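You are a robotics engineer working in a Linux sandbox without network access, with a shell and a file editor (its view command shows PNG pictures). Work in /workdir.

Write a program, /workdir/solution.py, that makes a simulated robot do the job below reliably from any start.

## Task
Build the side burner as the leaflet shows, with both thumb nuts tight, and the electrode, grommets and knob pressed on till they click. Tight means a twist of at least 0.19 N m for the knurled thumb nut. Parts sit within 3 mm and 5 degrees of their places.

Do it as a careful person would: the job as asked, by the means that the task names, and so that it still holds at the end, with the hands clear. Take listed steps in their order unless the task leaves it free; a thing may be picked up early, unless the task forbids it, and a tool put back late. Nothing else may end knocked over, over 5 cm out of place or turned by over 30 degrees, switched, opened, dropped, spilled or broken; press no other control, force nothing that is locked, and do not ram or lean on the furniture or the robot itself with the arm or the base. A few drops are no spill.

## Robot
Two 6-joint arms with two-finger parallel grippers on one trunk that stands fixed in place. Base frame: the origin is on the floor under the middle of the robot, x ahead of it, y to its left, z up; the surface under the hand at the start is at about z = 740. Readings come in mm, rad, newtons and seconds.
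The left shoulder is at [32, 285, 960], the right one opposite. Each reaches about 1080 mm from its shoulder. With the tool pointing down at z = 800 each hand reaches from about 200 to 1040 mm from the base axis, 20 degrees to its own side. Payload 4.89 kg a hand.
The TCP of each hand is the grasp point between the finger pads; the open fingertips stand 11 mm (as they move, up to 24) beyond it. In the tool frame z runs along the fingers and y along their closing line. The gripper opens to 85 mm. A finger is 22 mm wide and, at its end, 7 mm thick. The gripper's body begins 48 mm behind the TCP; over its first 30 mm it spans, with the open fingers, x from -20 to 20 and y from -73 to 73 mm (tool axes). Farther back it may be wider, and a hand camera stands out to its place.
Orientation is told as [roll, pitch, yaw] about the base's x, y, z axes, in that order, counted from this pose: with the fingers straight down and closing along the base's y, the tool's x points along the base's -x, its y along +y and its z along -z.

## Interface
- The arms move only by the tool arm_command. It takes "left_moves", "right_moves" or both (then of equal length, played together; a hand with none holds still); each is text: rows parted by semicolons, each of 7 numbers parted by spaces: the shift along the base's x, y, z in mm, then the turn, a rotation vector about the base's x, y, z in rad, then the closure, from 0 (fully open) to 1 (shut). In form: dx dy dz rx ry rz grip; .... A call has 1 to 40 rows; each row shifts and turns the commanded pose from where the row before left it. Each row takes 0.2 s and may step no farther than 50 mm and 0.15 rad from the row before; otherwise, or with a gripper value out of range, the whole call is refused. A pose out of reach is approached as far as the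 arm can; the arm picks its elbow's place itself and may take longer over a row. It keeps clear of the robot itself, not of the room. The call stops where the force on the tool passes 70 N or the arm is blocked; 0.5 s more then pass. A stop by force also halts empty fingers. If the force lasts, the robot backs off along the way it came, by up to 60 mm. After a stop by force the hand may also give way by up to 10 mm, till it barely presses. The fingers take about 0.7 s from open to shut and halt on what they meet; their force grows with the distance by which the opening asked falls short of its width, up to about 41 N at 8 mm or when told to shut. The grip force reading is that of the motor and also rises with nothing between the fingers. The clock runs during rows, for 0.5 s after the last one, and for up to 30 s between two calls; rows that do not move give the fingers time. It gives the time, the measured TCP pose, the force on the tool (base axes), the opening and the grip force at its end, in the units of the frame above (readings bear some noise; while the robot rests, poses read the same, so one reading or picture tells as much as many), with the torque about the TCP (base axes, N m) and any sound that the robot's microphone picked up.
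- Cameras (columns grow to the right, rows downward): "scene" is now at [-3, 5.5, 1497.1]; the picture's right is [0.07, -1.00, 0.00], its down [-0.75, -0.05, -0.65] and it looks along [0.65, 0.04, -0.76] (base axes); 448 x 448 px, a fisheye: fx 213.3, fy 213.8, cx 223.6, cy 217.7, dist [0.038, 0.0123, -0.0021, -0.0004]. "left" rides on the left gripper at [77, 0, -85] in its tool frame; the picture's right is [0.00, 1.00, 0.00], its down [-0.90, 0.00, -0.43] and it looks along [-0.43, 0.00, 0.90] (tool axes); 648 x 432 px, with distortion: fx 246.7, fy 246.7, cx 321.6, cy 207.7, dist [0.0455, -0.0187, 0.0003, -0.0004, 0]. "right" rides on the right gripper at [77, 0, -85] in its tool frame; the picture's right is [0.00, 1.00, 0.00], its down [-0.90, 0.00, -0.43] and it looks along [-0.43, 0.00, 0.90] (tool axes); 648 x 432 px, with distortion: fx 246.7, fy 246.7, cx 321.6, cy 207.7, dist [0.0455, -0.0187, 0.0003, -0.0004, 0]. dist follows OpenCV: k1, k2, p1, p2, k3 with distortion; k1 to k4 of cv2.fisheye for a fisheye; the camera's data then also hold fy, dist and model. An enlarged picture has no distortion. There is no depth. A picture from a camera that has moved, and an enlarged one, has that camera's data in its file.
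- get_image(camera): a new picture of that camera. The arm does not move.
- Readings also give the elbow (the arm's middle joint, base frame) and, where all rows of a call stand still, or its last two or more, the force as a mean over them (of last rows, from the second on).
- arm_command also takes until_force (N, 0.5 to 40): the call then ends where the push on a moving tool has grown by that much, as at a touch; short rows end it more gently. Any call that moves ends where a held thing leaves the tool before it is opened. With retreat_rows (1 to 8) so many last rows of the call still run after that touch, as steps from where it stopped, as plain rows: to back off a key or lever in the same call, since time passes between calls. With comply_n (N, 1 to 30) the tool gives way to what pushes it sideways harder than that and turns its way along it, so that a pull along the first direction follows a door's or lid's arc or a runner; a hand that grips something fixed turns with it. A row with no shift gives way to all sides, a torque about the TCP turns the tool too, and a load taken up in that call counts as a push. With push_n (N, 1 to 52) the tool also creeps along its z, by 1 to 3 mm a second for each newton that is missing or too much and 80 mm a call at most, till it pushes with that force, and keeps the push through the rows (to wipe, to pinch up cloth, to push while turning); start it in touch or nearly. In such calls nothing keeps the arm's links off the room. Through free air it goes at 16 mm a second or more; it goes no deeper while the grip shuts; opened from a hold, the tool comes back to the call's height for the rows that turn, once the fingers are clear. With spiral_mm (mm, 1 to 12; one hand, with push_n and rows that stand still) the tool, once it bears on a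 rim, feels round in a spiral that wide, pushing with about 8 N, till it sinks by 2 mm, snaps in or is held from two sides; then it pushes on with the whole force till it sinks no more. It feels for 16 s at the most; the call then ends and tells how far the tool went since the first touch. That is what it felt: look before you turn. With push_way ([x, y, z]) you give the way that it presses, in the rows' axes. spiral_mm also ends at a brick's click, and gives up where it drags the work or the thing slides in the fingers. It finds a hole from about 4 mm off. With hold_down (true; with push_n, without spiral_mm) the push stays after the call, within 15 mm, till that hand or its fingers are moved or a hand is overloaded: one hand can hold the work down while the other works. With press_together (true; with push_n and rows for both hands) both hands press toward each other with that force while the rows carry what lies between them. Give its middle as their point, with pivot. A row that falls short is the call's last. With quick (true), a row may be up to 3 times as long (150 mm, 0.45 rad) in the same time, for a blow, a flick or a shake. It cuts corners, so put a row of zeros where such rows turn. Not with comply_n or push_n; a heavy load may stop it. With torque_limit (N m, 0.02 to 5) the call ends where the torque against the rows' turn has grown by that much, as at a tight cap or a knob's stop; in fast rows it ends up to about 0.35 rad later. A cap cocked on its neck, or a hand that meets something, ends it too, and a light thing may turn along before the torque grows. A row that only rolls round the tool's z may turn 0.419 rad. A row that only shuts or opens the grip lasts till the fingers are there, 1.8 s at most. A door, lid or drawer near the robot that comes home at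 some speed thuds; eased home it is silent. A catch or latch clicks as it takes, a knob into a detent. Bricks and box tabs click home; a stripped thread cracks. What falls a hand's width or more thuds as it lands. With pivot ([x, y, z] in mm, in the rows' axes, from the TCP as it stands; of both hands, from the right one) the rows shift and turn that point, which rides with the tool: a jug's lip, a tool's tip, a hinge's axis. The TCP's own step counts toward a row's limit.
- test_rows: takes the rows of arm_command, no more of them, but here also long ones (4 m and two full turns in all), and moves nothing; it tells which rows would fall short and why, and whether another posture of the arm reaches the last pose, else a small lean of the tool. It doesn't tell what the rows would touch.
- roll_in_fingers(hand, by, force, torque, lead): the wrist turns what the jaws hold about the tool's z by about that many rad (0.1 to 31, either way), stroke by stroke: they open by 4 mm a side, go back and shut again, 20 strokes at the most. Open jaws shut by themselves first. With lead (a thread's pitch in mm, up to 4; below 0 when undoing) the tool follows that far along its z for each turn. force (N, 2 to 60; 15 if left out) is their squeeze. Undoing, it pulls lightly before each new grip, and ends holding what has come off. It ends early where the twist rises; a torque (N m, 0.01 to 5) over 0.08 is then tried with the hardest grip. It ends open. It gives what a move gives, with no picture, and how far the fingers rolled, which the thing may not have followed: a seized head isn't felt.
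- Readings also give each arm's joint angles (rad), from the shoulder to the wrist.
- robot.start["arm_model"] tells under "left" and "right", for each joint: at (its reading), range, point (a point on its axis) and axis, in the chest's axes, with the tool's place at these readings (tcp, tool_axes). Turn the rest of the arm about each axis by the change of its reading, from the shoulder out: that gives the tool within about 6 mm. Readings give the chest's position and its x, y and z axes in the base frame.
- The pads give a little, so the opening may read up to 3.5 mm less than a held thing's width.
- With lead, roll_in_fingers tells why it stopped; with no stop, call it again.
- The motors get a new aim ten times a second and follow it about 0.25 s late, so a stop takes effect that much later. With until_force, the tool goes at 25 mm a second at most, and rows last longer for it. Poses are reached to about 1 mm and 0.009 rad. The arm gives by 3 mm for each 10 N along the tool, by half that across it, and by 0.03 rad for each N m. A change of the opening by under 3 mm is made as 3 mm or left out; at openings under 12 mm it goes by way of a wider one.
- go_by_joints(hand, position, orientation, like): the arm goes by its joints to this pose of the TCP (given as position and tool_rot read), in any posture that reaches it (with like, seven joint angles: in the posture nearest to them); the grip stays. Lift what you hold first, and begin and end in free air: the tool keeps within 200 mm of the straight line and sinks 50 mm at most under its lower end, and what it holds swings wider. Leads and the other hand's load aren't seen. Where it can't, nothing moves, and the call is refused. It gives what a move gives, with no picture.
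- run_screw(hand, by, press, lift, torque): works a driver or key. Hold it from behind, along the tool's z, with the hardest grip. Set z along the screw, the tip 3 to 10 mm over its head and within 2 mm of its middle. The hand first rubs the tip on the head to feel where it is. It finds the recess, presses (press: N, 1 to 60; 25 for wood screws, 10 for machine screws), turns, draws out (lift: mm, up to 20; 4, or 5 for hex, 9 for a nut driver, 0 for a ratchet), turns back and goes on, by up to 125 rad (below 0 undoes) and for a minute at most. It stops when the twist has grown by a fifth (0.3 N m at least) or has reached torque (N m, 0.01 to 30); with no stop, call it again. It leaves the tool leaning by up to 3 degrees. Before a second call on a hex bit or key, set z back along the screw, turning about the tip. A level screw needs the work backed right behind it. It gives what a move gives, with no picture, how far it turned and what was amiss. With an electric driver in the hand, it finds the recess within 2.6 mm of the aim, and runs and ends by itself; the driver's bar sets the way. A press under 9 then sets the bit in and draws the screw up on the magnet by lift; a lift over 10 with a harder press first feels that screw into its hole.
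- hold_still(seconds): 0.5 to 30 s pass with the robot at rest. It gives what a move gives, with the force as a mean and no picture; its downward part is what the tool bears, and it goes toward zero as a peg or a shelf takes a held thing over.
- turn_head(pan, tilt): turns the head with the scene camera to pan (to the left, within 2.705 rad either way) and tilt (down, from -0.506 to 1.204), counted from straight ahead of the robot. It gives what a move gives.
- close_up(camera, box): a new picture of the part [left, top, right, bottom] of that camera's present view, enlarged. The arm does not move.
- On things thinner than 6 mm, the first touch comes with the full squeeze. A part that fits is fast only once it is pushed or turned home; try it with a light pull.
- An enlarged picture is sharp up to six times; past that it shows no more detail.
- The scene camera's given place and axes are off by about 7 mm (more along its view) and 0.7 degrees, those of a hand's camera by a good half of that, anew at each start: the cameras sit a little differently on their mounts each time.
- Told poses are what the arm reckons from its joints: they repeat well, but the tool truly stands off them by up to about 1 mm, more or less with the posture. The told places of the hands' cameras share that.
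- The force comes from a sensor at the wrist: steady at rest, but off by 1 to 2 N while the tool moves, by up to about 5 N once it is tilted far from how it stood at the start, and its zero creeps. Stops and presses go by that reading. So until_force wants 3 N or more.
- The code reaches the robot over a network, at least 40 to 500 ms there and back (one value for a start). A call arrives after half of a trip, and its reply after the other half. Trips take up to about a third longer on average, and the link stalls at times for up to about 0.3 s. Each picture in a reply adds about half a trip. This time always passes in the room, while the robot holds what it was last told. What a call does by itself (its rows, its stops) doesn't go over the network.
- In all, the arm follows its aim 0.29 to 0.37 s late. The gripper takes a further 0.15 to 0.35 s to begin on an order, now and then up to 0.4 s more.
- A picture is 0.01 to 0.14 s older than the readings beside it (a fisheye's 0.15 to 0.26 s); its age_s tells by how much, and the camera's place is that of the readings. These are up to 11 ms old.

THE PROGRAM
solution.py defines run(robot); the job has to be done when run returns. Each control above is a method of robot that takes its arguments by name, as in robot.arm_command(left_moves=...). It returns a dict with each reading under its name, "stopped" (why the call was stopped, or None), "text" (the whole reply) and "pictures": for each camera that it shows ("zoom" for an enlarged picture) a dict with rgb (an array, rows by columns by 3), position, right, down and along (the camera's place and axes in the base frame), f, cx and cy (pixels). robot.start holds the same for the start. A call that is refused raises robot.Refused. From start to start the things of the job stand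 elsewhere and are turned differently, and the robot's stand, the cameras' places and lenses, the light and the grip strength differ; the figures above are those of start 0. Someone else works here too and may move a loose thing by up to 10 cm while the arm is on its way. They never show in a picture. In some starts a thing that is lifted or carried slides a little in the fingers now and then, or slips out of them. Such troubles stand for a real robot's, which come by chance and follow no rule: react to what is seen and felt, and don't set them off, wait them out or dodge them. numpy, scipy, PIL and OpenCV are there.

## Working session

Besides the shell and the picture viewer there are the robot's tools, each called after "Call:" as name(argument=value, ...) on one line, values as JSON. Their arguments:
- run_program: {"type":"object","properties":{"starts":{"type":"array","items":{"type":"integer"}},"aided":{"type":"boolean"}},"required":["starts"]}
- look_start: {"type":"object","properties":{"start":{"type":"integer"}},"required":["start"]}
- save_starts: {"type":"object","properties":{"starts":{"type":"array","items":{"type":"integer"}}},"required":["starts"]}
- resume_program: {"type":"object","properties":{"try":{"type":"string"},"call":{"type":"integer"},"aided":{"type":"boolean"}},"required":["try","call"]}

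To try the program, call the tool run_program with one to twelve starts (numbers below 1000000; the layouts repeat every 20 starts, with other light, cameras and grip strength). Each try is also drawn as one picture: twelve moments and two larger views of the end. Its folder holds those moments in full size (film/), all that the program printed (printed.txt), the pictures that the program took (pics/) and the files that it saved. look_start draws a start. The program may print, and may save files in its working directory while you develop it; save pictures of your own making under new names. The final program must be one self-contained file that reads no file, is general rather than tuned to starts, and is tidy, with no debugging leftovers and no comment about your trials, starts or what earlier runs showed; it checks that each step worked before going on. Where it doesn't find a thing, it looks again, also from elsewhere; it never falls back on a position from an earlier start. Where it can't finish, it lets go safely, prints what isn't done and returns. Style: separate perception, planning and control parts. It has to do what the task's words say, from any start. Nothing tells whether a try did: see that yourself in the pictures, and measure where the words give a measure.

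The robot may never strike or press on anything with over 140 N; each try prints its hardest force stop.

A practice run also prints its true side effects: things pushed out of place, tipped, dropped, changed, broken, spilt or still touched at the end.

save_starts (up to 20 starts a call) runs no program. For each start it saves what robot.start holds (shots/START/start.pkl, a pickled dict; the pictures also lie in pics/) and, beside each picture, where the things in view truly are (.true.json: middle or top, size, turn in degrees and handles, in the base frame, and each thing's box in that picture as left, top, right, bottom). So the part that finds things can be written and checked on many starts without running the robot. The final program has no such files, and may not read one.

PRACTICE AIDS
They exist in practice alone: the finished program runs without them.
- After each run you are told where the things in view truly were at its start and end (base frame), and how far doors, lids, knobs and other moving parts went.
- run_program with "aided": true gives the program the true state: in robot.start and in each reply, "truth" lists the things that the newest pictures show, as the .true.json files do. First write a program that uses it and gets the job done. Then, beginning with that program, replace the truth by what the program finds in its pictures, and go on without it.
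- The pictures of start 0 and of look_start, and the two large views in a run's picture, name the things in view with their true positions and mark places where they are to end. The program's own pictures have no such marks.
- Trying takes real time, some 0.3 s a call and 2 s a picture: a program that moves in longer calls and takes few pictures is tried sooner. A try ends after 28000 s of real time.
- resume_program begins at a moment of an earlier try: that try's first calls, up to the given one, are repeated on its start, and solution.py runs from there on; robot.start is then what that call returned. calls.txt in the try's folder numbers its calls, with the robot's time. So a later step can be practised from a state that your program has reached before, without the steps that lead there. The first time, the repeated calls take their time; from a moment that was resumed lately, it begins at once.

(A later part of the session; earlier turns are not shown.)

```bash
cd /workdir/dev; cat src/30_find.py
```

```text
# ======================================================================================
# Perception: finding things
# ======================================================================================

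STEEP = 0.8   # a part that tilts more than this lies rather than stands
GUARD_TOPPLED = [spin(yaw) @ turn(EX * math.pi / 2) @ spin(roll)   # on one of its legs, or on the ends of both
                 for yaw in np.arange(22) * math.pi / 11 for roll in (0, -0.75 * math.pi)]


def table_tint_in(views):
    """The tint of the table, which is the greenest large surface in the views."""
    plan = Plan((330, -650), (1050, 650), TABLE_Z, 6.0)
    seen = np.vstack([drawn[valid] for drawn, valid in (plan.draw(view, tint(view.logs)) for view in views)])
    greenest = np.percentile(seen[:, 0], 15)
    return np.median(seen[np.abs(seen[:, 0] - greenest) < 0.03], 0)


class Outline:
    """What a view should show of a thing: edges, with the thing's colour inside them and another outside."""

    def __init__(self, view, kind, pose, others, cell):
        shape, eye = kind.shape, pose.local(view.eye)
        pitch = max(shape.pitch, kind.radius / 9)
        points, tangents = shape.edges(eye, pitch)
        world = pose(points)
        seen = ~view.behind_fingers(world) & ~view.behind(others, world)
        points, tangents, world = points[seen], tangents[seen], world[seen]
        pixel = float(view.pixel_size(pose(kind.middle)))
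        self.view, self.grain = view, 2 ** max(0, round(2 * math.log2(cell / pixel)) / 2)
        self.maps = view.cues(self.grain)
        along = view.project(pose(points + 0.2 * tangents)) - view.project(world)
        direction = np.round(np.arctan2(along[:, 0], -along[:, 1]) / math.pi * DIRECTIONS).astype(int) % DIRECTIONS
        self.points, self.layer, self.weight = world, direction, np.ones(len(world))
        if kind.colour in COLOURS:
            aside = unit(np.cross(tangents, eye - points)) * 1.6 * pixel * self.grain
            probes = np.vstack([points + aside, points - aside])
            rays = unit(probes - eye)
            inside = shape.hides(probes + rays * 2 * kind.radius, eye)
            weight = np.where(inside, 0.5, -0.5)
            weight *= ~view.behind([other for other in others if other.kind.colour == kind.colour],
                                   pose(probes + rays * 250))
            if kind.shiny:
                depth = pose(probes)[:, 2] - pose(shape.skin)[:, 2].max() + 2.5
                weight *= ~inside | shape.hides(probes - rays * (depth / (rays @ pose.R[2]))[:, None], eye)
            self.points = np.vstack([world, pose(probes)])
            self.layer = np.r_[direction, np.full(len(probes), DIRECTIONS + COLOURS.index(kind.colour))]
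            self.weight = np.r_[self.weight, weight]
        self.weight *= pitch / (pixel * self.grain)

    def evidence(self, shifts):
        """For each shift of the thing, what speaks for it less what speaks against it; and the most there could be."""
        pixels = self.view.project(self.points + shifts[:, None])
        cells = np.clip(np.floor((pixels + 0.5) / self.grain) + 1, 0, vec(*self.maps.shape[1::-1]) - 1).astype(int)
        found = self.maps[cells[..., 1], cells[..., 0], self.layer]
        return found @ self.weight / 100, (found != 0) @ np.abs(self.weight)


def grid(span, step, axes=(EX, EY)):
    """Shifts in a disc of the plane of the two axes."""
    ticks = step * np.arange(-(span // step), span // step + 1)
    return np.array([a * axes[0] + b * axes[1] for a in ticks for b in ticks if math.hypot(a, b) <= span + step / 2])


class Ground:
    """The heights on which a loose part may come to rest: those of the table and of the things' broad tops."""

    def __init__(self, things):
        skin = np.vstack([thing.skin for thing in things])
        self.tops = np.full((520, 720), TABLE_Z, np.float32)
        np.maximum.at(self.tops, self._cells(skin), skin[:, 2])
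        self.tops = cv2.erode(cv2.dilate(self.tops, np.ones((3, 3))), np.ones((7, 7)))

    def _cells(self, points):
        cells = np.clip((points[..., :2] - (100, -900)) // 2.5, 0, vec(*self.tops.shape) - 1).astype(int)
        return cells[..., 0], cells[..., 1]

    def under(self, points):
        return self.tops[self._cells(points)]

    def settle(self, skin, shifts):
        """The shifts, each raised or lowered till a thing with this skin rests."""
        skin = skin[np.argsort(skin[:, 2])]
        lowest = skin[np.unique((skin[:, :2] // 5) @ (1000, 1), return_index=True)[1]]
        return shifts + UP * (self.under(lowest + shifts[:, None]) - lowest[:, 2]).max(1)[:, None]


def search(kind, poses, shifts, views, others, cell, ground=None):
    """Each of the poses at its best shift, at rest if the ground is given, with the evidence for it; the best first."""
    found = []
    for pose in poses:
        tried = ground.settle(pose(kind.shape.skin), shifts) if ground else shifts
        evidence = sum(Outline(view, kind, pose, others, cell).evidence(tried)[0] for view in views)
        best = int(np.argmax(evidence))
        found.append((float(evidence[best]), pose.shifted(tried[best])))
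    return sorted(found, key=lambda pair: -pair[0])


def likeness(kind, pose, views, others, cell):
    """The share (-1 to 1) of the evidence for the thing at this pose, and the most evidence that there could be."""
    evidence, most = np.sum([Outline(view, kind, pose, others, cell).evidence(np.zeros((1, 3))) for view in views], 0)
    return float(evidence[0] / max(most[0], 6 * kind.radius / cell)), float(most[0])


def rested(kind, axes, middle, floor):
    """The pose with these axes that has its middle over the given point and its lowest point on the floor."""
    place = middle - axes @ kind.middle
    return Pose((*place[:2], floor - (kind.shape.skin @ axes[2]).min()), axes)


def postures(kind, step, tilts):
    """The axes, about step apart, that a thing of this kind can have at these tilts."""
    def angles(arc):
        return np.linspace(0, arc, max(1, round(arc / step)), endpoint=False)

    spins = angles(2 * math.pi / kind.sameness) if kind.sameness else [0.0]
    return [turn(heading(angle / max(math.sin(tilt), 1e-6)) * tilt) @ spin(roll)
            for tilt in tilts for angle in angles(2 * math.pi * math.sin(tilt)) for roll in spins]


def best_views(views, point, others, count):
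    """The views that show the point largest."""
    showing = [view for view in views if view.shows(point[None], others, 8)[0]]
    return sorted(showing, key=lambda view: norm(view.eye - point) / view.focal[0])[:count]


class Finder:
    """Looks for a thing of one kind in some views, among other things that may hide it or bear it."""

    def __init__(self, kind, views, others, cell):
        self.kind, self.views, self.others, self.cell = kind, views, others, cell
        self.ground = Ground(others)

    def rated(self, pose, free, reach=2.0):
        """The thing fitted to the views from this pose, with its score; and the weight of the evidence for it."""
        reaches = self.cell * np.r_[np.geomspace(reach, 1, round(math.log2(reach)) + 1), 0.7, 0.7]
        pose, support = fit_pose(self.kind, pose, self.views, free, reaches, self.others)
        share, most = likeness(self.kind, pose, self.views, self.others, 0.7 * self.cell)
        score = share + support - 0.25
        return Thing(self.kind, pose, score), score * most

    def candidates(self, point, span, axes, cell):
        poses = [rested(self.kind, R, point, float(self.ground.under(point))) for R in axes]
        shifts = grid(max(span, 2 * cell), cell)
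        return [pose for _, pose in search(self.kind, poses, shifts, self.views, self.others, cell, self.ground)]

    def resting(self, point, span):
        """The best finds within span of the point that rest on a level top."""
        kind, finds = self.kind, []
        for tilt in kind.rests:
            axes = postures(kind, np.clip(3.5 * self.cell / kind.radius, 0.1, 0.45), [tilt])
            free = freedoms((EX, EY), (UP,) if len(axes) > 1 else (), kind.radius)
            finds += [self.rated(pose, free) for pose in self.candidates(point, span, axes, self.cell)[:2]]
        return finds

    def leaning(self, point, span, count=8):
        """The best finds within span of the point that lean on something."""
        kind = self.kind
        step, coarseness = (0.28, max(1.0, 6.0 / self.cell)) if kind.sameness else (0.45, 1.0)
        axes = postures(kind, step, kind.leans) + (GUARD_TOPPLED if kind is GUARD_KIND else [])
        poses = self.candidates(point, span, axes, coarseness * self.cell)[:count]
        return [self.loosely(pose, 2 * coarseness) for pose in poses]

    def loosely(self, pose, reach=2.0):
        """The find near this pose, free to move in all ways; it weighs less than one that rests."""
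        free = freedoms(np.eye(3), pose.R.T[:3 if self.kind.sameness else 2], self.kind.radius)
        thing, weight = self.rated(pose, free, reach)
        return thing, 0.87 * weight


def best_find(finds):
    return max(finds, key=lambda find: find[1])[0]


def bright_lines(view):
    """How surely (0 to 1) each pixel lies on a thin bright line."""
    shine = np.log(view.rgb.astype(np.float32) + 12) @ SHINE
    ridge = cv2.morphologyEx(cv2.GaussianBlur(shine, (0, 0), 0.6), cv2.MORPH_TOPHAT, np.ones((5, 5)))
    return cv2.GaussianBlur(np.clip(ridge / 0.2 - 0.25, 0, 1), (0, 0), 0.7)


class TableMap:
    """The views' colours, redrawn from above and merged."""

    def __init__(self, views, others):
        self.plan = Plan((280, -760), (1160, 760), TABLE_Z, 3.0)
        self.plan.points[..., 2] = Ground(others).under(self.plan.points) + 12
        self.views, self.others = views, others
        merged = self.merge(self.plan, lambda view: np.dstack([*view.colours().values(), np.max(edge_maps(view.logs, 1), 0)]))
        self.colours = dict(zip((*COLOURS, "edged"), np.moveaxis(merged, -1, 0)))
        self.colours["edged"] *= cv2.erode(np.uint8(self.plan.points[..., 2] > TABLE_Z + PAN_HEIGHT), np.ones((3, 3)))
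        _, labels, stats, _ = cv2.connectedComponentsWithStats((self.colours["table"] > 0.6).astype(np.uint8))
        green = np.argwhere(labels == 1 + np.argmax(stats[1:, cv2.CC_STAT_AREA]))[:, ::-1]
        whole = cv2.fillConvexPoly(np.zeros(labels.shape, np.uint8), cv2.convexHull(green.astype(np.int32)), 1)
        self.on_table = cv2.erode(whole, np.ones((11, 11)), borderValue=0)
        for thing in others:
            if thing.kind is LEAFLET_KIND:
                behind = self.plan.cells(thing.pose([(-3, -214, 0), (-3, 214, 0), (600, 214, 0), (600, -214, 0)]))
                cv2.fillConvexPoly(self.on_table, np.round(behind).astype(np.int32), 0)

    def merge(self, plan, image_of):
        total, weights = 0.0, 1e-3
        for view in self.views:
            drawn, valid = plan.draw(view, image_of(view))
            valid[valid] = ~view.behind(self.others, plan.points[valid])
            weight = (valid * (300 / np.linalg.norm(plan.points - view.eye, axis=-1)) ** 4)[..., None]
            total, weights = total + weight * drawn.reshape(valid.shape + (-1,)), weights + weight
        return (total / weights).astype(np.float32)

    def spots(self, colour, radius, count, taken=()):
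        """Points around which, within radius, there is most of the colour."""
        present = self.colours[colour] * self.on_table
        for thing in taken:
            for column, row in np.unique(np.round(self.plan.cells(thing.skin)).astype(int), axis=0):
                cv2.circle(present, (column, row), 2, 0, -1)
        cells = round(radius / self.plan.cell)
        disc = cv2.getStructuringElement(cv2.MORPH_ELLIPSE, (2 * cells + 1, 2 * cells + 1)).astype(np.float32)
        cover = cv2.GaussianBlur(cv2.filter2D(present, -1, disc / disc.sum()), (0, 0), 0.25 * cells)
        cover -= 0.7 * cv2.GaussianBlur(present, (0, 0), 2 * cells)
        points = []
        while len(points) < count and cover.max() > 0.04:
            peak = np.unravel_index(np.argmax(cover), cover.shape)[::-1]
            points.append(self.plan.points[peak[::-1]])
            cv2.circle(cover, tuple(map(int, peak)), round(1.7 * cells), 0, -1)
        return points

    def guard_poses(self, count):
        """Poses at which thin bright lines, at the height of a wind guard's top edge, meet at a right angle."""
        plan = Plan((280, -760), (1160, 760), TABLE_Z + GUARD_HEIGHT, 2.0)
        lines = cv2.morphologyEx(self.merge(plan, bright_lines)[..., 0], cv2.MORPH_TOPHAT, np.ones((5, 5)))
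        lines *= cv2.resize(self.on_table, lines.shape[::-1])
        length = round(GUARD_LEG / plan.cell)

        def leg(angle):
            kernel = np.zeros((2 * length + 1, 2 * length + 1), np.uint8)
            end = length * (1 + heading(angle)[:2])
            cv2.line(kernel, (length, length), tuple(map(int, np.round(end))), 255, 1, cv2.LINE_AA)
            return np.maximum(cv2.filter2D(lines, -1, np.float32(kernel / kernel.sum())), 0)

        best, best_angle, poses = np.zeros_like(lines), np.zeros_like(lines), []
        for first in np.linspace(0, math.pi / 2, 30, endpoint=False):
            angles = first + np.arange(4) * math.pi / 2
            legs = [leg(angle) for angle in angles]
            for angle, one, other in zip(angles, legs, legs[1:] + legs):
                best_angle[one * other > best] = angle
                best = np.maximum(best, one * other)
        for _ in range(count):
            row, column = map(int, np.unravel_index(np.argmax(best), best.shape))
            poses.append(Pose(plan.place((column, row)) - UP * GUARD_HEIGHT, spin(best_angle[row, column])))
            cv2.circle(best, (column, row), 12, 0, -1)
        return poses


def find_leaflet(views, pan):
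    """The leaflet, which stands somewhere behind the pan and faces the robot."""
    poses = [Pose((pan.p[0] + 200, pan.p[1], TABLE_Z), spin(angle)) for angle in np.arange(-0.6, 0.61, 0.1)]
    others = [Thing(PAN_KIND, pan)]
    pose = search(LEAFLET_KIND, poses, grid(220, 12), views, others, 12)[0][1]
    pose, _ = fit_pose(LEAFLET_KIND, pose, views, freedoms((EX, EY), (UP,), 200), (20, 10, 5, 3), others)
    return Thing(LEAFLET_KIND, pose, likeness(LEAFLET_KIND, pose, views, others, 5)[0])


def overlapping(a, b):
    """Whether the two things can't both be there."""
    if norm(a.middle - b.middle) > a.kind.radius + b.kind.radius:
        return False
    small, large = sorted((a, b), key=lambda thing: thing.kind.radius)
    if small.kind is large.kind and norm(a.middle - b.middle) < 0.8 * a.kind.radius:
        return True
    if large.kind in (PAN_KIND, BOARD_KIND):
        return large.kind.shape.solids[0].distance(large.pose.local(small.skin)).min() < -5
    return np.linalg.norm(large.skin - small.middle, axis=1).min() < 0.35 * min(small.kind.radius, 20)


def survey_finder(kind, point, views, others):
    """A finder with the views of the table that show this point best; None if none of them shows it."""
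    showing = best_views(views, point + UP * 5, others, 4 if kind is GUARD_KIND else 3)
    return Finder(kind, showing, others, np.clip(kind.radius / 25, 1.5, 5)) if showing else None


def candidates_for(kind, count, table, things, lost):
    """Things that may be of this kind, at the places where the table's map or the loss of a part hint at one."""
    if kind is GUARD_KIND:
        spots = [pose(kind.middle) for pose in table.guard_poses(count + 3)]
    else:
        radius = kind.radius * (0.75 if kind.radius < 25 else 0.95)
        spots = table.spots(kind.colour, radius, count + 3, [t for t in things if t.kind.colour == kind.colour])
        if lost and kind.colour == "pale":
            spots += table.spots("edged", radius, 14, [thing for thing in things if thing.kind is not PAN_KIND])
    for spot in spots:
        finder = survey_finder(kind, spot, table.views, things)
        if finder:
            yield best_find(finder.resting(spot, np.clip(0.5 * kind.radius, 10, 40)))
    finder = lost and kind.sameness and survey_finder(kind, lost.middle, table.views, things)
    if finder:
        yield best_find(finder.resting(lost.middle, 120) + finder.leaning(lost.middle, 120, 24))


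def find_things(scene, table):
    """Adds the things that are missing to the scene, as far as they can be found."""
    for kind in sorted((BOARD_KIND, *PART_KINDS), key=lambda kind: -kind.radius):
        if scene.missing(kind) > 0:
            lost = scene.lost if scene.lost and scene.lost.kind is kind else None
            candidates = list(candidates_for(kind, scene.missing(kind), table, scene.around(), lost))
            for thing in sorted(candidates, key=lambda thing: -thing.score + 0.3 * sum(
                    other.kind is kind and norm(other.middle - thing.middle) < 12 for other in scene.mistaken)):
                dbg2('   ',kind.name,thing.middle,round(thing.pose.tilt,2),round(thing.score,2))  #D
                if (scene.missing(kind) > 0 and thing.score > 0.05
                        and not any(overlapping(thing, other) for other in scene.around())):
                    scene.others.append(thing)


def still_there(thing, views, others):
    """Whether the views show the thing at its place, or don't show that place at all."""
    finder = thing.kind is not LEAFLET_KIND and survey_finder(thing.kind, thing.middle, views, others)
    return not finder or finder.rated(thing.pose, freedoms((EX, EY)))[0].score > 0.2


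def take_stock(scene, views):
    """Brings the scene up to date with views of the whole table."""
    scene.others = [thing for thing in scene.others if still_there(thing, views, scene.around(thing))]
    table = TableMap(views, [scene.pan, *scene.loose(LEAFLET_KIND)])
    find_things(scene, table)
    scene.table = scene.table or table


def with_pointer(pose, views):
    """A knob's pose, turned about its axis as its red pointer shows; None where that isn't seen."""
    spots = grid(13, 0.25)
    points = pose(spots + UP * KNOB_TOP)
    red = np.zeros(len(spots))
    for view in views:
        if unit(view.eye - points[0]) @ pose.axis > 0.4:
            red += view.sample(view.colours()["red"], view.project(points)[None])[0] * ~view.behind_fingers(points)
    stripe = spots[red > 0.5 * max(red.max(), 0.8)]
    if len(stripe) < 120:
        return None
    along = np.linalg.eigh(np.cov(stripe.T))[1][:, -1]
    outward = unit(stripe.mean(0))
    return pose @ Pose(R=spin(bearing(-(along * np.sign(along @ outward) + 0.25 * outward))))


def examine(thing, views, others):
    """The thing as close views show it near its supposed place; None if it isn't there."""
    kind = thing.kind
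    if kind is GUARD_KIND:
        pose, support = fit_pose(kind, thing.pose, views, LEVEL, (7, 4, 2, 1), others)
        return Thing(kind, pose, support) if support > 0.45 else None
    found = place_near(kind, thing.middle, views, others, 8, np.clip(kind.radius / 25, 0.8, 2.5))
    if found.score < 0.1:
        return None
    if kind.tumbles:
        axes = spin(bearing(found.pose.axis)) @ turn(EY * found.pose.tilt)
        found.pose = Pose(found.middle - axes @ kind.middle, axes)
    if kind is KNOB_KIND and found.pose.tilt < STEEP:
        found.pose = with_pointer(found.pose, views)
    return found if found.pose else None


def confirm(thing, view, others):
    """The level shift that brings the thing to where the view shows it; None if it isn't near its place."""
    kind = thing.kind
    pose, support = fit_pose(kind, thing.pose, [view], freedoms((EX, EY)), (2.5, 1.5, 0.8), others, stiffness=1.0)
    seen = support - 0.3 if kind is GUARD_KIND else likeness(kind, pose, [view], others, 0.8)[1]
    dbg('    confirm',(pose.p-thing.pose.p).round(2),round(support,2),round(seen,2))  #D
    return pose.p - thing.pose.p if seen > 0 else None


def held_pose(thing, view, others):
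    """Where the view shows a thing that is supposed to be in the fingers at its pose; None if it can't tell.

    Between the pads it can only have slid along them, and turned about its axis or the line on which they close.
    """
    kind, (across, closing, along) = thing.kind, view.tool.R.T
    rolls = np.arange(-0.16, 0.17, 0.08) if kind is BASE_KIND else [0.0]
    free = freedoms((across, closing, along), (closing, thing.pose.axis)[:min(2, len(rolls))], kind.radius)
    if kind is GROMMET_KIND:
        kind = replace(kind, shape=Squashed(kind.shape, closing @ thing.pose.R, view.opening / kind.handles[0].width))
    reaches, pad = (2.5, 1.5, 1, 0.7), thing.pose.local(view.tool(UP * 18))
    fits = [fit_pose(kind, thing.pose, [view], free[:, :3], reaches, stiffness=3)]
    if kind is not GUARD_KIND:
        turned = [thing.pose.nudged(np.r_[0, 0, 0, closing * angle], pad) @ Pose(R=spin(roll))
                  for angle in np.arange(-0.32, 0.33, 0.08) for roll in rolls]
        slid = search(kind, turned, grid(7, 0.8, (across, along)), [view], others, 0.85)[:9]
        fits += [fit_pose(kind, pose, [view], free, reaches, stiffness=3) for _, pose in slid]

    def merit(fit):
        turned_by = norm(turn_of(fit[0].R @ thing.pose.R.T))
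        return fit[1] - 0.015 * norm(fit[0](pad) - thing.pose(pad)) - 0.2 * turned_by - 0.04 * (turned_by > 1e-6)

    pose, support = max(fits, key=merit)
    dbg('    held',*[(np.round(view.tool.R.T@(p(pad)-thing.pose(pad)),2),np.round(view.tool.R.T@turn_of(p.R@thing.pose.R.T),2)[1:],round(e,2)) for p,e in (fits[0],max(fits[1:] or fits,key=merit))])  #D
    if kind is KNOB_KIND:
        pose = with_pointer(pose, [view]) or pose
    return pose if support > 0.2 else None


def sits(thing, view, others):
    """Whether the view shows a part at the pose that it should have."""
    kind = thing.kind
    pose, support = fit_pose(kind, thing.pose, [view], freedoms((EX, EY)), (1.5, 1, 0.7), others, stiffness=1.0)
    dbg('    sits', pose.p - thing.pose.p, support, likeness(kind, pose, [view], others, 0.8)[1])  #D
    return support > 0.15 and norm(pose.p - thing.pose.p) < 2.5


def track_pan(scene, wide, close, others):
    """The pan's pose from a wide view, refined where a close view looks; None if it isn't near its place."""
    pose, support = fit_pose(PAN_KIND, scene.pan.pose, [wide], LEVEL, (6, 3, 1.5, 1), others, scene.filled)
    near, fit = fit_pose(PAN_KIND, pose, [close], freedoms((EX, EY)), (1.5, 1, 0.7), others, scene.filled, 3.0)
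    dbg('    pan',(pose.p-scene.pan.pose.p).round(2),round(pose.yaw-scene.pan.pose.yaw,4),round(support,2),(near.p-pose.p).round(2),round(fit,2))  #D
    return near if support > 0.22 else None
```

```bash
cd /workdir/dev; cat src/50_arm.py src/60_plan.py
```

```text
# ======================================================================================
# Planning
# ======================================================================================

LEAST_CLEARANCE = 1.5
LINK_RADIUS = 70.0
LIFT = 30.0         # how far a part is lifted before it is carried off
HOVER = 22.0        # how far above its first touch a part is held for a last look
CROSSING = 290.0    # how far a hand may go over to the other one's side


class Arm:
    """One arm's kinematics, in the posture family that it starts in."""

    def __init__(self, model, chest):
        moving = [k for k, axis in enumerate(model["axis"]) if norm(axis) > 0.5]
        self.rest = np.array(model["at"])[moving]
        self.limits = np.array(model["range"])[moving]
        self.points = chest(np.array(model["point"])[moving])
        self.axes = unit(np.array(model["axis"])[moving] @ chest.R.T)
        self.tool = chest @ Pose(model["tcp"], np.array(model["tool_axes"]).T)
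        self.hub = self.points[0]
        self.side = math.copysign(1, self.hub[1])

    def forward(self, joints):
        """The tool's pose, and each joint's point and axis."""
        moved, points, axes = Pose(), [], []
        for point, axis, angle in zip(self.points, self.axes, joints - self.rest):
            points.append(moved(point))
            axes.append(moved.R @ axis)
            R = turn(axis * angle)
            moved = moved @ Pose(point - R @ point, R)
        return moved @ self.tool, np.array(points), np.array(axes)

    def joints_for(self, pose, margin=0.06):
        """The joint angles that reach the pose with some room left at every joint, or None."""
        if pose.p[1] * self.side < -CROSSING or norm(pose(UP * -242) - self.hub) > 980:
            return None
        joints = self.rest.copy()
        slew = wrap(bearing(pose.p - self.hub) - bearing(self.tool.p - self.hub))
        joints[0] += slew * self.axes[0, 2]
        joints[5] += (yaw_and_lean(pose.R)[0] - yaw_and_lean(self.tool.R)[0] - slew) * self.axes[5, 2]
        for _ in range(25):
            tool, points, axes = self.forward(joints)
            error = np.r_[(pose.p - tool.p) / 300, turn_of(pose.R @ tool.R.T)]
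            if norm(error) < 5e-4:
                joints[5] = wrap(joints[5])
                free = np.minimum(joints - self.limits[:, 0], self.limits[:, 1] - joints)
                cramped = not 0.4 < joints[4] < 2.5 or (joints[1] > 0.9 and points[3, 0] < 340 and points[3, 2] < 870)
                return joints if free.min() > margin and (margin < 0 or free[2] > 0.2 and not cramped) else None
            slopes = np.c_[np.cross(axes, tool.p - points) / 300, axes].T
            step = np.linalg.solve(slopes.T @ slopes + 1e-3 * np.eye(6), slopes.T @ error)
            joints += step * min(1, 0.5 / np.abs(step).max())
        return None

    def within_reach(self, pose):
        """The pose, drawn toward the shoulder as far as the arm needs; None if that doesn't help."""
        inward = unit((self.hub - pose.p) * (1, 1, 0))
        nearer = (pose.shifted(inward * distance) for distance in range(0, 200, 10))
        return next((near for near in nearer if self.joints_for(near) is not None), None)

    def unwound_yaw(self, pose):
        """The tool's yaw, counted on so that a steady change between two poses stays in the wrist's range."""
        yaw = yaw_and_lean(pose.R)[0]
        joints = self.joints_for(pose, -0.2)
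        if joints is None:
            return yaw
        rough = yaw_and_lean(self.tool.R)[0] + ((joints - self.rest) * self.axes[:, 2])[[0, 5]].sum()
        return rough + wrap(yaw - rough)

    def path(self, start, end, step=45.0, turn_step=0.13):
        """Poses along the straight line from start to end, easing in and out."""
        yaws = vec(self.unwound_yaw(start), self.unwound_yaw(end))
        if norm(turn_of(end.R @ start.R.T)) < 0.3 and abs(yaws[1] - yaws[0]) > 4 and norm(end.p - start.p) < 20:
            yaws[1] = yaws[0] + wrap(yaws[1] - yaws[0])
        leans = [yaw_and_lean(pose.R)[1] for pose in (start, end)]
        length = max(norm(end.p - start.p) / step, (abs(yaws[1] - yaws[0]) + norm(leans[1] - leans[0])) / turn_step)
        count = max(1, math.ceil(length))
        speeds = np.r_[0.5, np.ones(count - 1), 0.5] if count > 1 else np.ones(1)
        return [Pose(start.p + part * (end.p - start.p),
                     tool_axes(yaws[0] + part * (yaws[1] - yaws[0]), leans[0] + part * (leans[1] - leans[0])))
                for part in np.cumsum(speeds) / speeds.sum()]



class Room:
    """The things that a hand has to keep clear of, as points on their surfaces."""

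    def __init__(self, things):
        self.points = np.vstack([thing.skin for thing in things])

    def clearance(self, tool, blocks, beneath=0.8):
        """The least distance from blocks on the tool to the things. What lies wholly beneath them doesn't count."""
        least = 30.0
        for frame, group in itertools.groupby(blocks, lambda block: block.frame):
            low, high = np.array([(block.low, block.high) for block in group]).transpose(1, 0, 2)
            pose = tool @ frame
            lowest = pose.p[2] + np.minimum(low * pose.R[2], high * pose.R[2]).sum(1).min()
            if lowest < TABLE_Z + 0.8:
                return lowest - TABLE_Z - 0.8
            local = pose.local(self.points[self.points[:, 2] > lowest - beneath])
            local = local[((local > low.min(0) - least) & (local < high.max(0) + least)).all(1)][:, None]
            out = np.maximum(np.maximum(low - local, local - high), 0)
            least = math.sqrt((out * out).sum(-1).min(initial=least ** 2))
        return least

    def links_clear(self, arm, joints):
        """Whether the forearm and the wrist keep off the table and the things."""
        tool, points, _ = arm.forward(joints)
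        chain = [points[2], points[3], points[4], tool(UP * -242), tool(UP * -190)]
        balls = np.vstack([np.linspace(a, b, 5) for a, b in zip(chain, chain[1:])])
        tall = self.points[self.points[:, 2] > balls[:, 2].min() - LINK_RADIUS]
        return balls[:, 2].min() > TABLE_Z + LINK_RADIUS and cdist(tall, balls).min(initial=np.inf) > LINK_RADIUS

    def allows(self, arm, tool, blocks, clearance):
        joints = arm.joints_for(tool)
        return (joints is not None and self.clearance(tool, blocks, clearance) >= clearance
                and self.links_clear(arm, joints))

    def stance(self, arm, tool, blocks, rise):
        """The clearance of a hand that comes down by rise to this pose; 0 if the arm can't do that."""
        clearance = self.clearance(tool, blocks)
        for part in (0.3, 0.6, 1.0):
            if clearance > LEAST_CLEARANCE:
                clearance = min(clearance, self.clearance(tool.shifted(part * rise), blocks))
        if clearance > LEAST_CLEARANCE and arm.joints_for(tool.shifted(rise)) is not None:
            joints = arm.joints_for(tool)
            if joints is not None and self.links_clear(arm, joints):
                return clearance
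        return 0.0

    def route(self, arm, start, end, blocks):
        """Poses that lead from start to end over or round the things, as low as may be; None if there is no way."""
        needed = min(15.0, *(self.clearance(pose, blocks, 15) - 1 for pose in (start, end)))
        for detour, lift in itertools.product((0, 110, 220), (0, 20, 45, 75, 110, 150)):
            z = max(start.p[2], end.p[2]) + lift
            corners = [Pose((*pose.p[:2], z), pose.R) for pose in (start, end)]
            if detour:
                x = max(start.p[0], end.p[0]) - detour
                corners[1:1] = [Pose((min(pose.p[0], x), *pose.p[1:]), pose.R) for pose in corners]
            corners = [start, *(arm.within_reach(corner) for corner in corners), end]
            if None in corners:
                continue
            legs = [(a, b) for a, b in zip(corners, corners[1:]) if apart(a, b)] or [(start, end)]
            samples = [pose for a, b in legs for pose in arm.path(a, b, 12.0, 0.1)][:-1]
            if (all(self.clearance(pose, blocks, 15) >= needed for pose in samples)
                    and all(self.allows(arm, pose, blocks, 0) for pose in samples[::3])):
                return [b for _, b in legs]
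        return None


def apart(a, b, distance=0.05, angle=0.001):
    return norm(a.p - b.p) > distance or norm(turn_of(a.R @ b.R.T)) > angle


def hand_blocks(opening, closing_to=None):
    return finger_blocks(opening, closing_to) + BODY_BLOCKS


def load_blocks(kind, hold):
    """The room that a held part takes; hold is the tool's pose in the part's frame."""
    frame, solids = hold.inverse(), kind.shape.solids
    skins = [solid.skin(5.0) for solid in solids] if len(solids) < 4 else [kind.shape.skin]
    return [Block(skin.min(0), skin.max(0), frame) for skin in skins]


def camera_over(eye, axes):
    """The pose of the tool with these axes that has its camera at eye."""
    return Pose(eye - axes @ CAMERA_ON_TOOL.p, axes)


def calibration_poses(arm, pan):
    """Poses that show the pan from near and far, with the hand turned widely."""
    middle, poses = pan(EY * -20), []
    for yaw, back, side, height in ((-2.1, 50, 0, 260), (-2.1, 10, 0, 160), (0, 10, 0, 160), (0, 60, 130, 240),
                                    (0, 60, -130, 240), (2.1, 50, 0, 260), (2.1, 10, 0, 160)):
        yaw += bearing(middle - arm.hub)
        poses.append(camera_over(middle + spin(yaw) @ vec(-back, side, height), tool_axes(yaw)))
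    return poses


def pan_poses(arm, pan, round_):
    """Poses that show the pan's top from the arm's side; each round looks from other places."""
    yaw = bearing(pan.p - arm.hub) + (0, 0.5, -0.5)[round_ % 3]
    return [camera_over(pan(EY * -20) + spin(yaw) @ vec(-back, arm.side * side, 200), tool_axes(yaw))
            for back, side in ((110, 20), (-10, 70))]


def survey_poses(arm, round_=0):
    """Poses that show the arm's half of the table; each round looks from other places."""
    dx, dy = ((0, 0), (-50, -130), (50, 90))[round_ % 3]
    return [camera_over(vec(x + dx, arm.side * (y + dy), TABLE_Z + 270), tool_axes(0, -EY * pitch))
            for x, y, pitch in ((400, 190, 0), (590, 190, 0), (680, 190, 0.45), (760, 450, 0.2), (590, 450, 0),
                                (400, 450, 0))]


def viewpoints(hand, thing, others, count):
    """Poses of the tool from which its camera sees the thing well, from count directions."""
    room, blocks = Room([thing, *others]), hand_blocks(FULL_OPENING)
    skin = thing.skin
    points = skin[skin[:, 2] >= thing.middle[2]]
    points = points[::max(1, len(points) // 60)]
    yaw = bearing(thing.middle - hand.arm.hub)
    height = 175 + 0.9 * thing.kind.radius
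    options = []
    for back, side, lean in itertools.product((0, 0.35, 0.7, 1.0), (0, -0.35, 0.35), (0, 0.3, 0.6)):
        axes = tool_axes(yaw, heading(yaw - math.pi / 2) * lean)
        eye = thing.middle + height * (UP - back * heading(yaw) + side * heading(yaw + math.pi / 2))
        tool = camera_over(eye, axes)
        seen = hand.camera_at(tool, FULL_OPENING).shows(points, others, 15).mean()
        options.append((seen - 0.15 * (lean + abs(back - 0.3) + 0.3 * abs(side)), eye, tool))
    chosen = {}
    for _, eye, tool in sorted(options, key=lambda option: -option[0]):
        if all(norm(eye - other) > 0.45 * height for other in chosen.values()):
            if len(chosen) < count and room.allows(hand.arm, tool, blocks, 15):
                chosen[tool] = eye
    return list(chosen)


@dataclass(eq=False)
class Goal:
    """Where to put a part: at pose or one of its turns, with the fingers above floor, coming down from rise above."""
    pose: Pose
    turns: int
    floor: float
    rise: float
    seat: Seat = None

    @classmethod
    def of_seat(cls, seat, pan):
        pose = pan @ seat.pose
        return cls(pose, seat.turns, pose.p[2] + seat.floor, seat.depth + HOVER, seat)

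    def variants(self, handle):
        level = np.eye(3) if self.pose.tilt < STEEP else handle.frame.R.T
        return [self.pose @ Pose(R=spin(2 * math.pi * k / self.turns) @ level) for k in range(self.turns)]


@dataclass(eq=False)
class Transfer:
    """One hand's way to take a thing to a goal; hold is the tool's pose in the thing's frame."""
    hand: object
    thing: Thing
    goal: Goal
    target: Pose
    hold: Pose
    width: float
    cost: float

    @property
    def opening(self):
        return opening_for(self.width)


def opening_for(width):
    return max(width + 10, 15.0)


def run_up(tool):
    """From a grasp back to where the hand waits before it."""
    return unit(UP - tool.axis) * 65


@functools.cache
def pad_choices(low, high, length, lean):
    """Places for the middle of a fingertip's end, how much of a handle the pad then covers, and of its middle line."""
    axes = tool_axes(0, EY * lean)
    tips = np.array([(x, 0, z) for x in np.arange(-15, 15.1, 0.5) for z in np.arange(low - 15, high + 15, 0.5)])
    patch = np.array([[(x, 0, z) for z in np.linspace(low, high, 16)] for x in np.linspace(-0.5, 0.5, 5) * length])
    local = (patch - tips[:, None, None]) @ axes
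    covered = (np.abs(local[..., 0]) < 10.8) & (local[..., 2] < 0) & (local[..., 2] > -34)
    aside, deep = local[..., 0].mean((1, 2)), -local[..., 2].mean((1, 2))
    return tips, covered.mean((1, 2)) * (high - low) - 0.01 * deep, covered[:, 2].mean(1) * (high - low), aside


def hold_on(handle, lean, floors, offset):
    """The tool's pose in the part's frame that covers most of the handle with the fingertips above each floor.

    floors pairs a pose of the part with a height. Also gives the length of the handle that the pads cover.
    """
    tips, cover, line, aside = pad_choices(handle.low, handle.high, max(handle.length, handle.width / 2), lean)
    axes = tool_axes(0, EY * lean)
    merit = cover - 0.15 * np.abs(aside - offset) - (abs(offset) > 0) * np.abs(aside - offset)
    for pose, floor in floors:
        frame = pose @ handle.frame
        upward = frame.R[2]
        droop = np.abs(upward @ axes)[:2] @ (11, opening_for(handle.width) / 2 + 7)
        merit = np.where(frame.p[2] + tips @ upward - droop >= floor, merit, -np.inf)
    best = int(np.argmax(merit))
    hold = handle.frame @ Pose(tips[best] - axes[:, 2] * fingertip(handle.width), axes)
    return hold, line[best] if np.isfinite(merit[best]) else 0.0


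def lean_of(axes):
    return math.acos(np.clip(-axes[2, 2], -1, 1))


def grasp_options(thing, goal):
    """Ways to hold the thing both where it is and at the goal, each with its cost; the cheapest first."""
    leans = [sign * lean for lean in (0, 0.2, 0.4, 0.52, 1.05, 1.17, 1.37) for sign in (1, -1)][1:] + [math.pi / 2]
    leans += [lean - math.copysign(math.pi, lean) for lean in leans]
    floor, options = thing.skin[:, 2].min() + 1.6, []
    steepest = 0.05 if goal.seat and goal.seat.fixing == "screw" else 1.1
    for handle in thing.kind.handles:
        target = goal.variants(handle)[0]
        for lean in leans:
            axes = handle.frame.R @ tool_axes(0, EY * lean)
            taking, putting = thing.pose.R @ axes, target.R @ axes
            if lean_of(taking) > 1.1 or lean_of(putting) > steepest or abs(taking[2, 1]) > 0.5:
                continue
            for higher, offset in ((0, 0), (0, 5), (0, -5), (BOARD_HEIGHT, 0)):
                hold, covered = hold_on(handle, lean, [(thing.pose, floor + higher), (target, goal.floor)], offset)
                if covered >= 5:
                    cost = (5 * (lean_of(taking) + lean_of(putting)) + 8 * abs(taking[2, 1]) + handle.cost
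                            + 0.5 * max(0, 10 - covered) + 0.6 * abs(offset) + 0.15 * higher)
                    options.append((cost, handle, hold))
    return sorted(options, key=lambda option: option[0])


def transfers(hands, thing, goal, room):
    """The ways to take the thing to the goal in one grip that leave the hand room at both ends; the cheapest first."""
    judged, waiting = {}, []

    def stance_cost(hand, tool, handle, rise):
        key = (hand.side, *np.round(np.r_[tool.p * 10, tool.R.ravel() * 100, rise]).astype(int))
        if key not in judged:
            clearance = room.stance(hand.arm, tool, hand_blocks(opening_for(handle.width), handle.width), rise)
            twist = abs(wrap(yaw_and_lean(tool.R)[0] - bearing(tool.p - hand.arm.hub)))
            reach = norm(tool(UP * -242) - hand.arm.hub)
            failures = sum(not apart(tool, pose, 90, 0.3) for pose in hand.failed_at)
            judged[key] = np.inf if clearance <= LEAST_CLEARANCE else (
                0.25 * max(0, 8 - clearance) ** 2 + 0.15 * twist ** 2 + reach / 400 + max(0, reach - 850) / 30
                + 8 * failures)
        return judged[key]

    for cost, handle, hold in grasp_options(thing, goal):
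        waiting.sort(key=lambda way: way.cost)
        while waiting and waiting[0].cost < cost + 2:
            yield waiting.pop(0)
        grasp = thing.pose @ hold
        for hand in hands:
            so_far = cost + stance_cost(hand, grasp, handle, run_up(grasp))
            if np.isfinite(so_far) and hand.arm.joints_for(grasp.shifted(UP * LIFT)) is not None:
                ways = [Transfer(hand, thing, goal, target, hold, handle.width,
                                 so_far + stance_cost(hand, target @ hold, handle, UP * goal.rise))
                        for target in goal.variants(handle)]
                waiting += [way for way in ways if np.isfinite(way.cost)]
    yield from sorted(waiting, key=lambda way: way.cost)


def plan_transfer(hands, thing, goal, others):
    """The best way to take the thing to the goal in one grip; None if there is none."""
    room = Room(others)
    for way in itertools.islice(transfers(hands, thing, goal, room), 12):
        start, end = (thing.pose @ way.hold).shifted(UP * LIFT), (way.target @ way.hold).shifted(UP * goal.rise)
        if room.route(way.hand.arm, start, end, hand_blocks(way.width) + load_blocks(thing.kind, way.hold)):
            return way
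    return None


def free_spots(scene, thing, count=3):
    """Roomy places on the table that both hands reach, to set a part down on."""
    points = Room(scene.around(thing)).points[::3, :2]
    inner = cv2.distanceTransform(scene.table.on_table, cv2.DIST_L2, 3) * scene.table.plan.cell
    spots = np.array(list(itertools.product(np.arange(380, 760, 20.0), np.arange(-460, 461, 20.0), [TABLE_Z])))
    columns, rows = np.round(scene.table.plan.cells(spots)).astype(int).T
    room = np.minimum(cdist(spots[:, :2], points).min(1), inner[rows, columns] + 20) - thing.kind.radius
    merit = np.minimum(room, 90) - 0.15 * np.maximum(np.abs(spots[:, 1]) - 150, 0) - 0.02 * np.abs(spots[:, 0] - 520)
    chosen = []
    for k in np.argsort(-merit):
        if room[k] > 20 and all(norm(spots[k] - spot) > 130 for spot in chosen):
            chosen.append(spots[k])
    return chosen[:count]


def plan_step(hands, thing, seat, scene):
    """The next transfer on the thing's way to its seat: straight there, or to where it can be gripped better."""
    kind, others = thing.kind, scene.around(thing)
    final = Goal.of_seat(seat, scene.pan.pose)

    def to_seat(pose):
        only_from_upright = kind is not ELECTRODE_KIND
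        if only_from_upright and pose.tilt > STEEP:
            return None
        return plan_transfer(hands, Thing(kind, pose), final, others)

    def on_table(axes, spot, turns):
        return Goal(rested(kind, axes, spot, TABLE_Z), turns, TABLE_Z + 1.6, 25.0)

    def to_feet(pose):
        return plan_transfer(hands, Thing(kind, pose), on_table(np.eye(3), pose(kind.middle), 24), others)

    direct = to_seat(thing.pose)
    if direct and direct.cost < 26:
        return replace(direct, thing=thing)
    angles = np.arange(12) * math.pi / 6
    keyed = seat.turns < 24 and thing.pose.tilt < STEEP
    standing = [(spin(angle), 1) for angle in angles] if keyed else [(np.eye(3), 24)]
    lying = [(spin(angle) @ turn(EY * math.pi / 2), 2) for angle in angles] if kind.tumbles else []
    stages = [(lying, to_seat), (standing, to_seat)] if kind is ELECTRODE_KIND else [(standing, to_seat)]
    for choices, onward in (*stages, (lying, to_feet)):
        ways = []
        for spot in free_spots(scene, thing):
            for axes, turns in choices:
                goal = on_table(axes, spot, turns)
                then = onward(goal.pose)
                first = then and plan_transfer(hands, thing, goal, others)
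                if first:
                    ways.append((first.cost + then.cost, then.cost, first))
            if ways:
                _, later, first = min(ways, key=lambda way: way[0])
                return replace(direct, thing=thing) if direct and direct.cost < later + 5 else first
    return direct and replace(direct, thing=thing)
```

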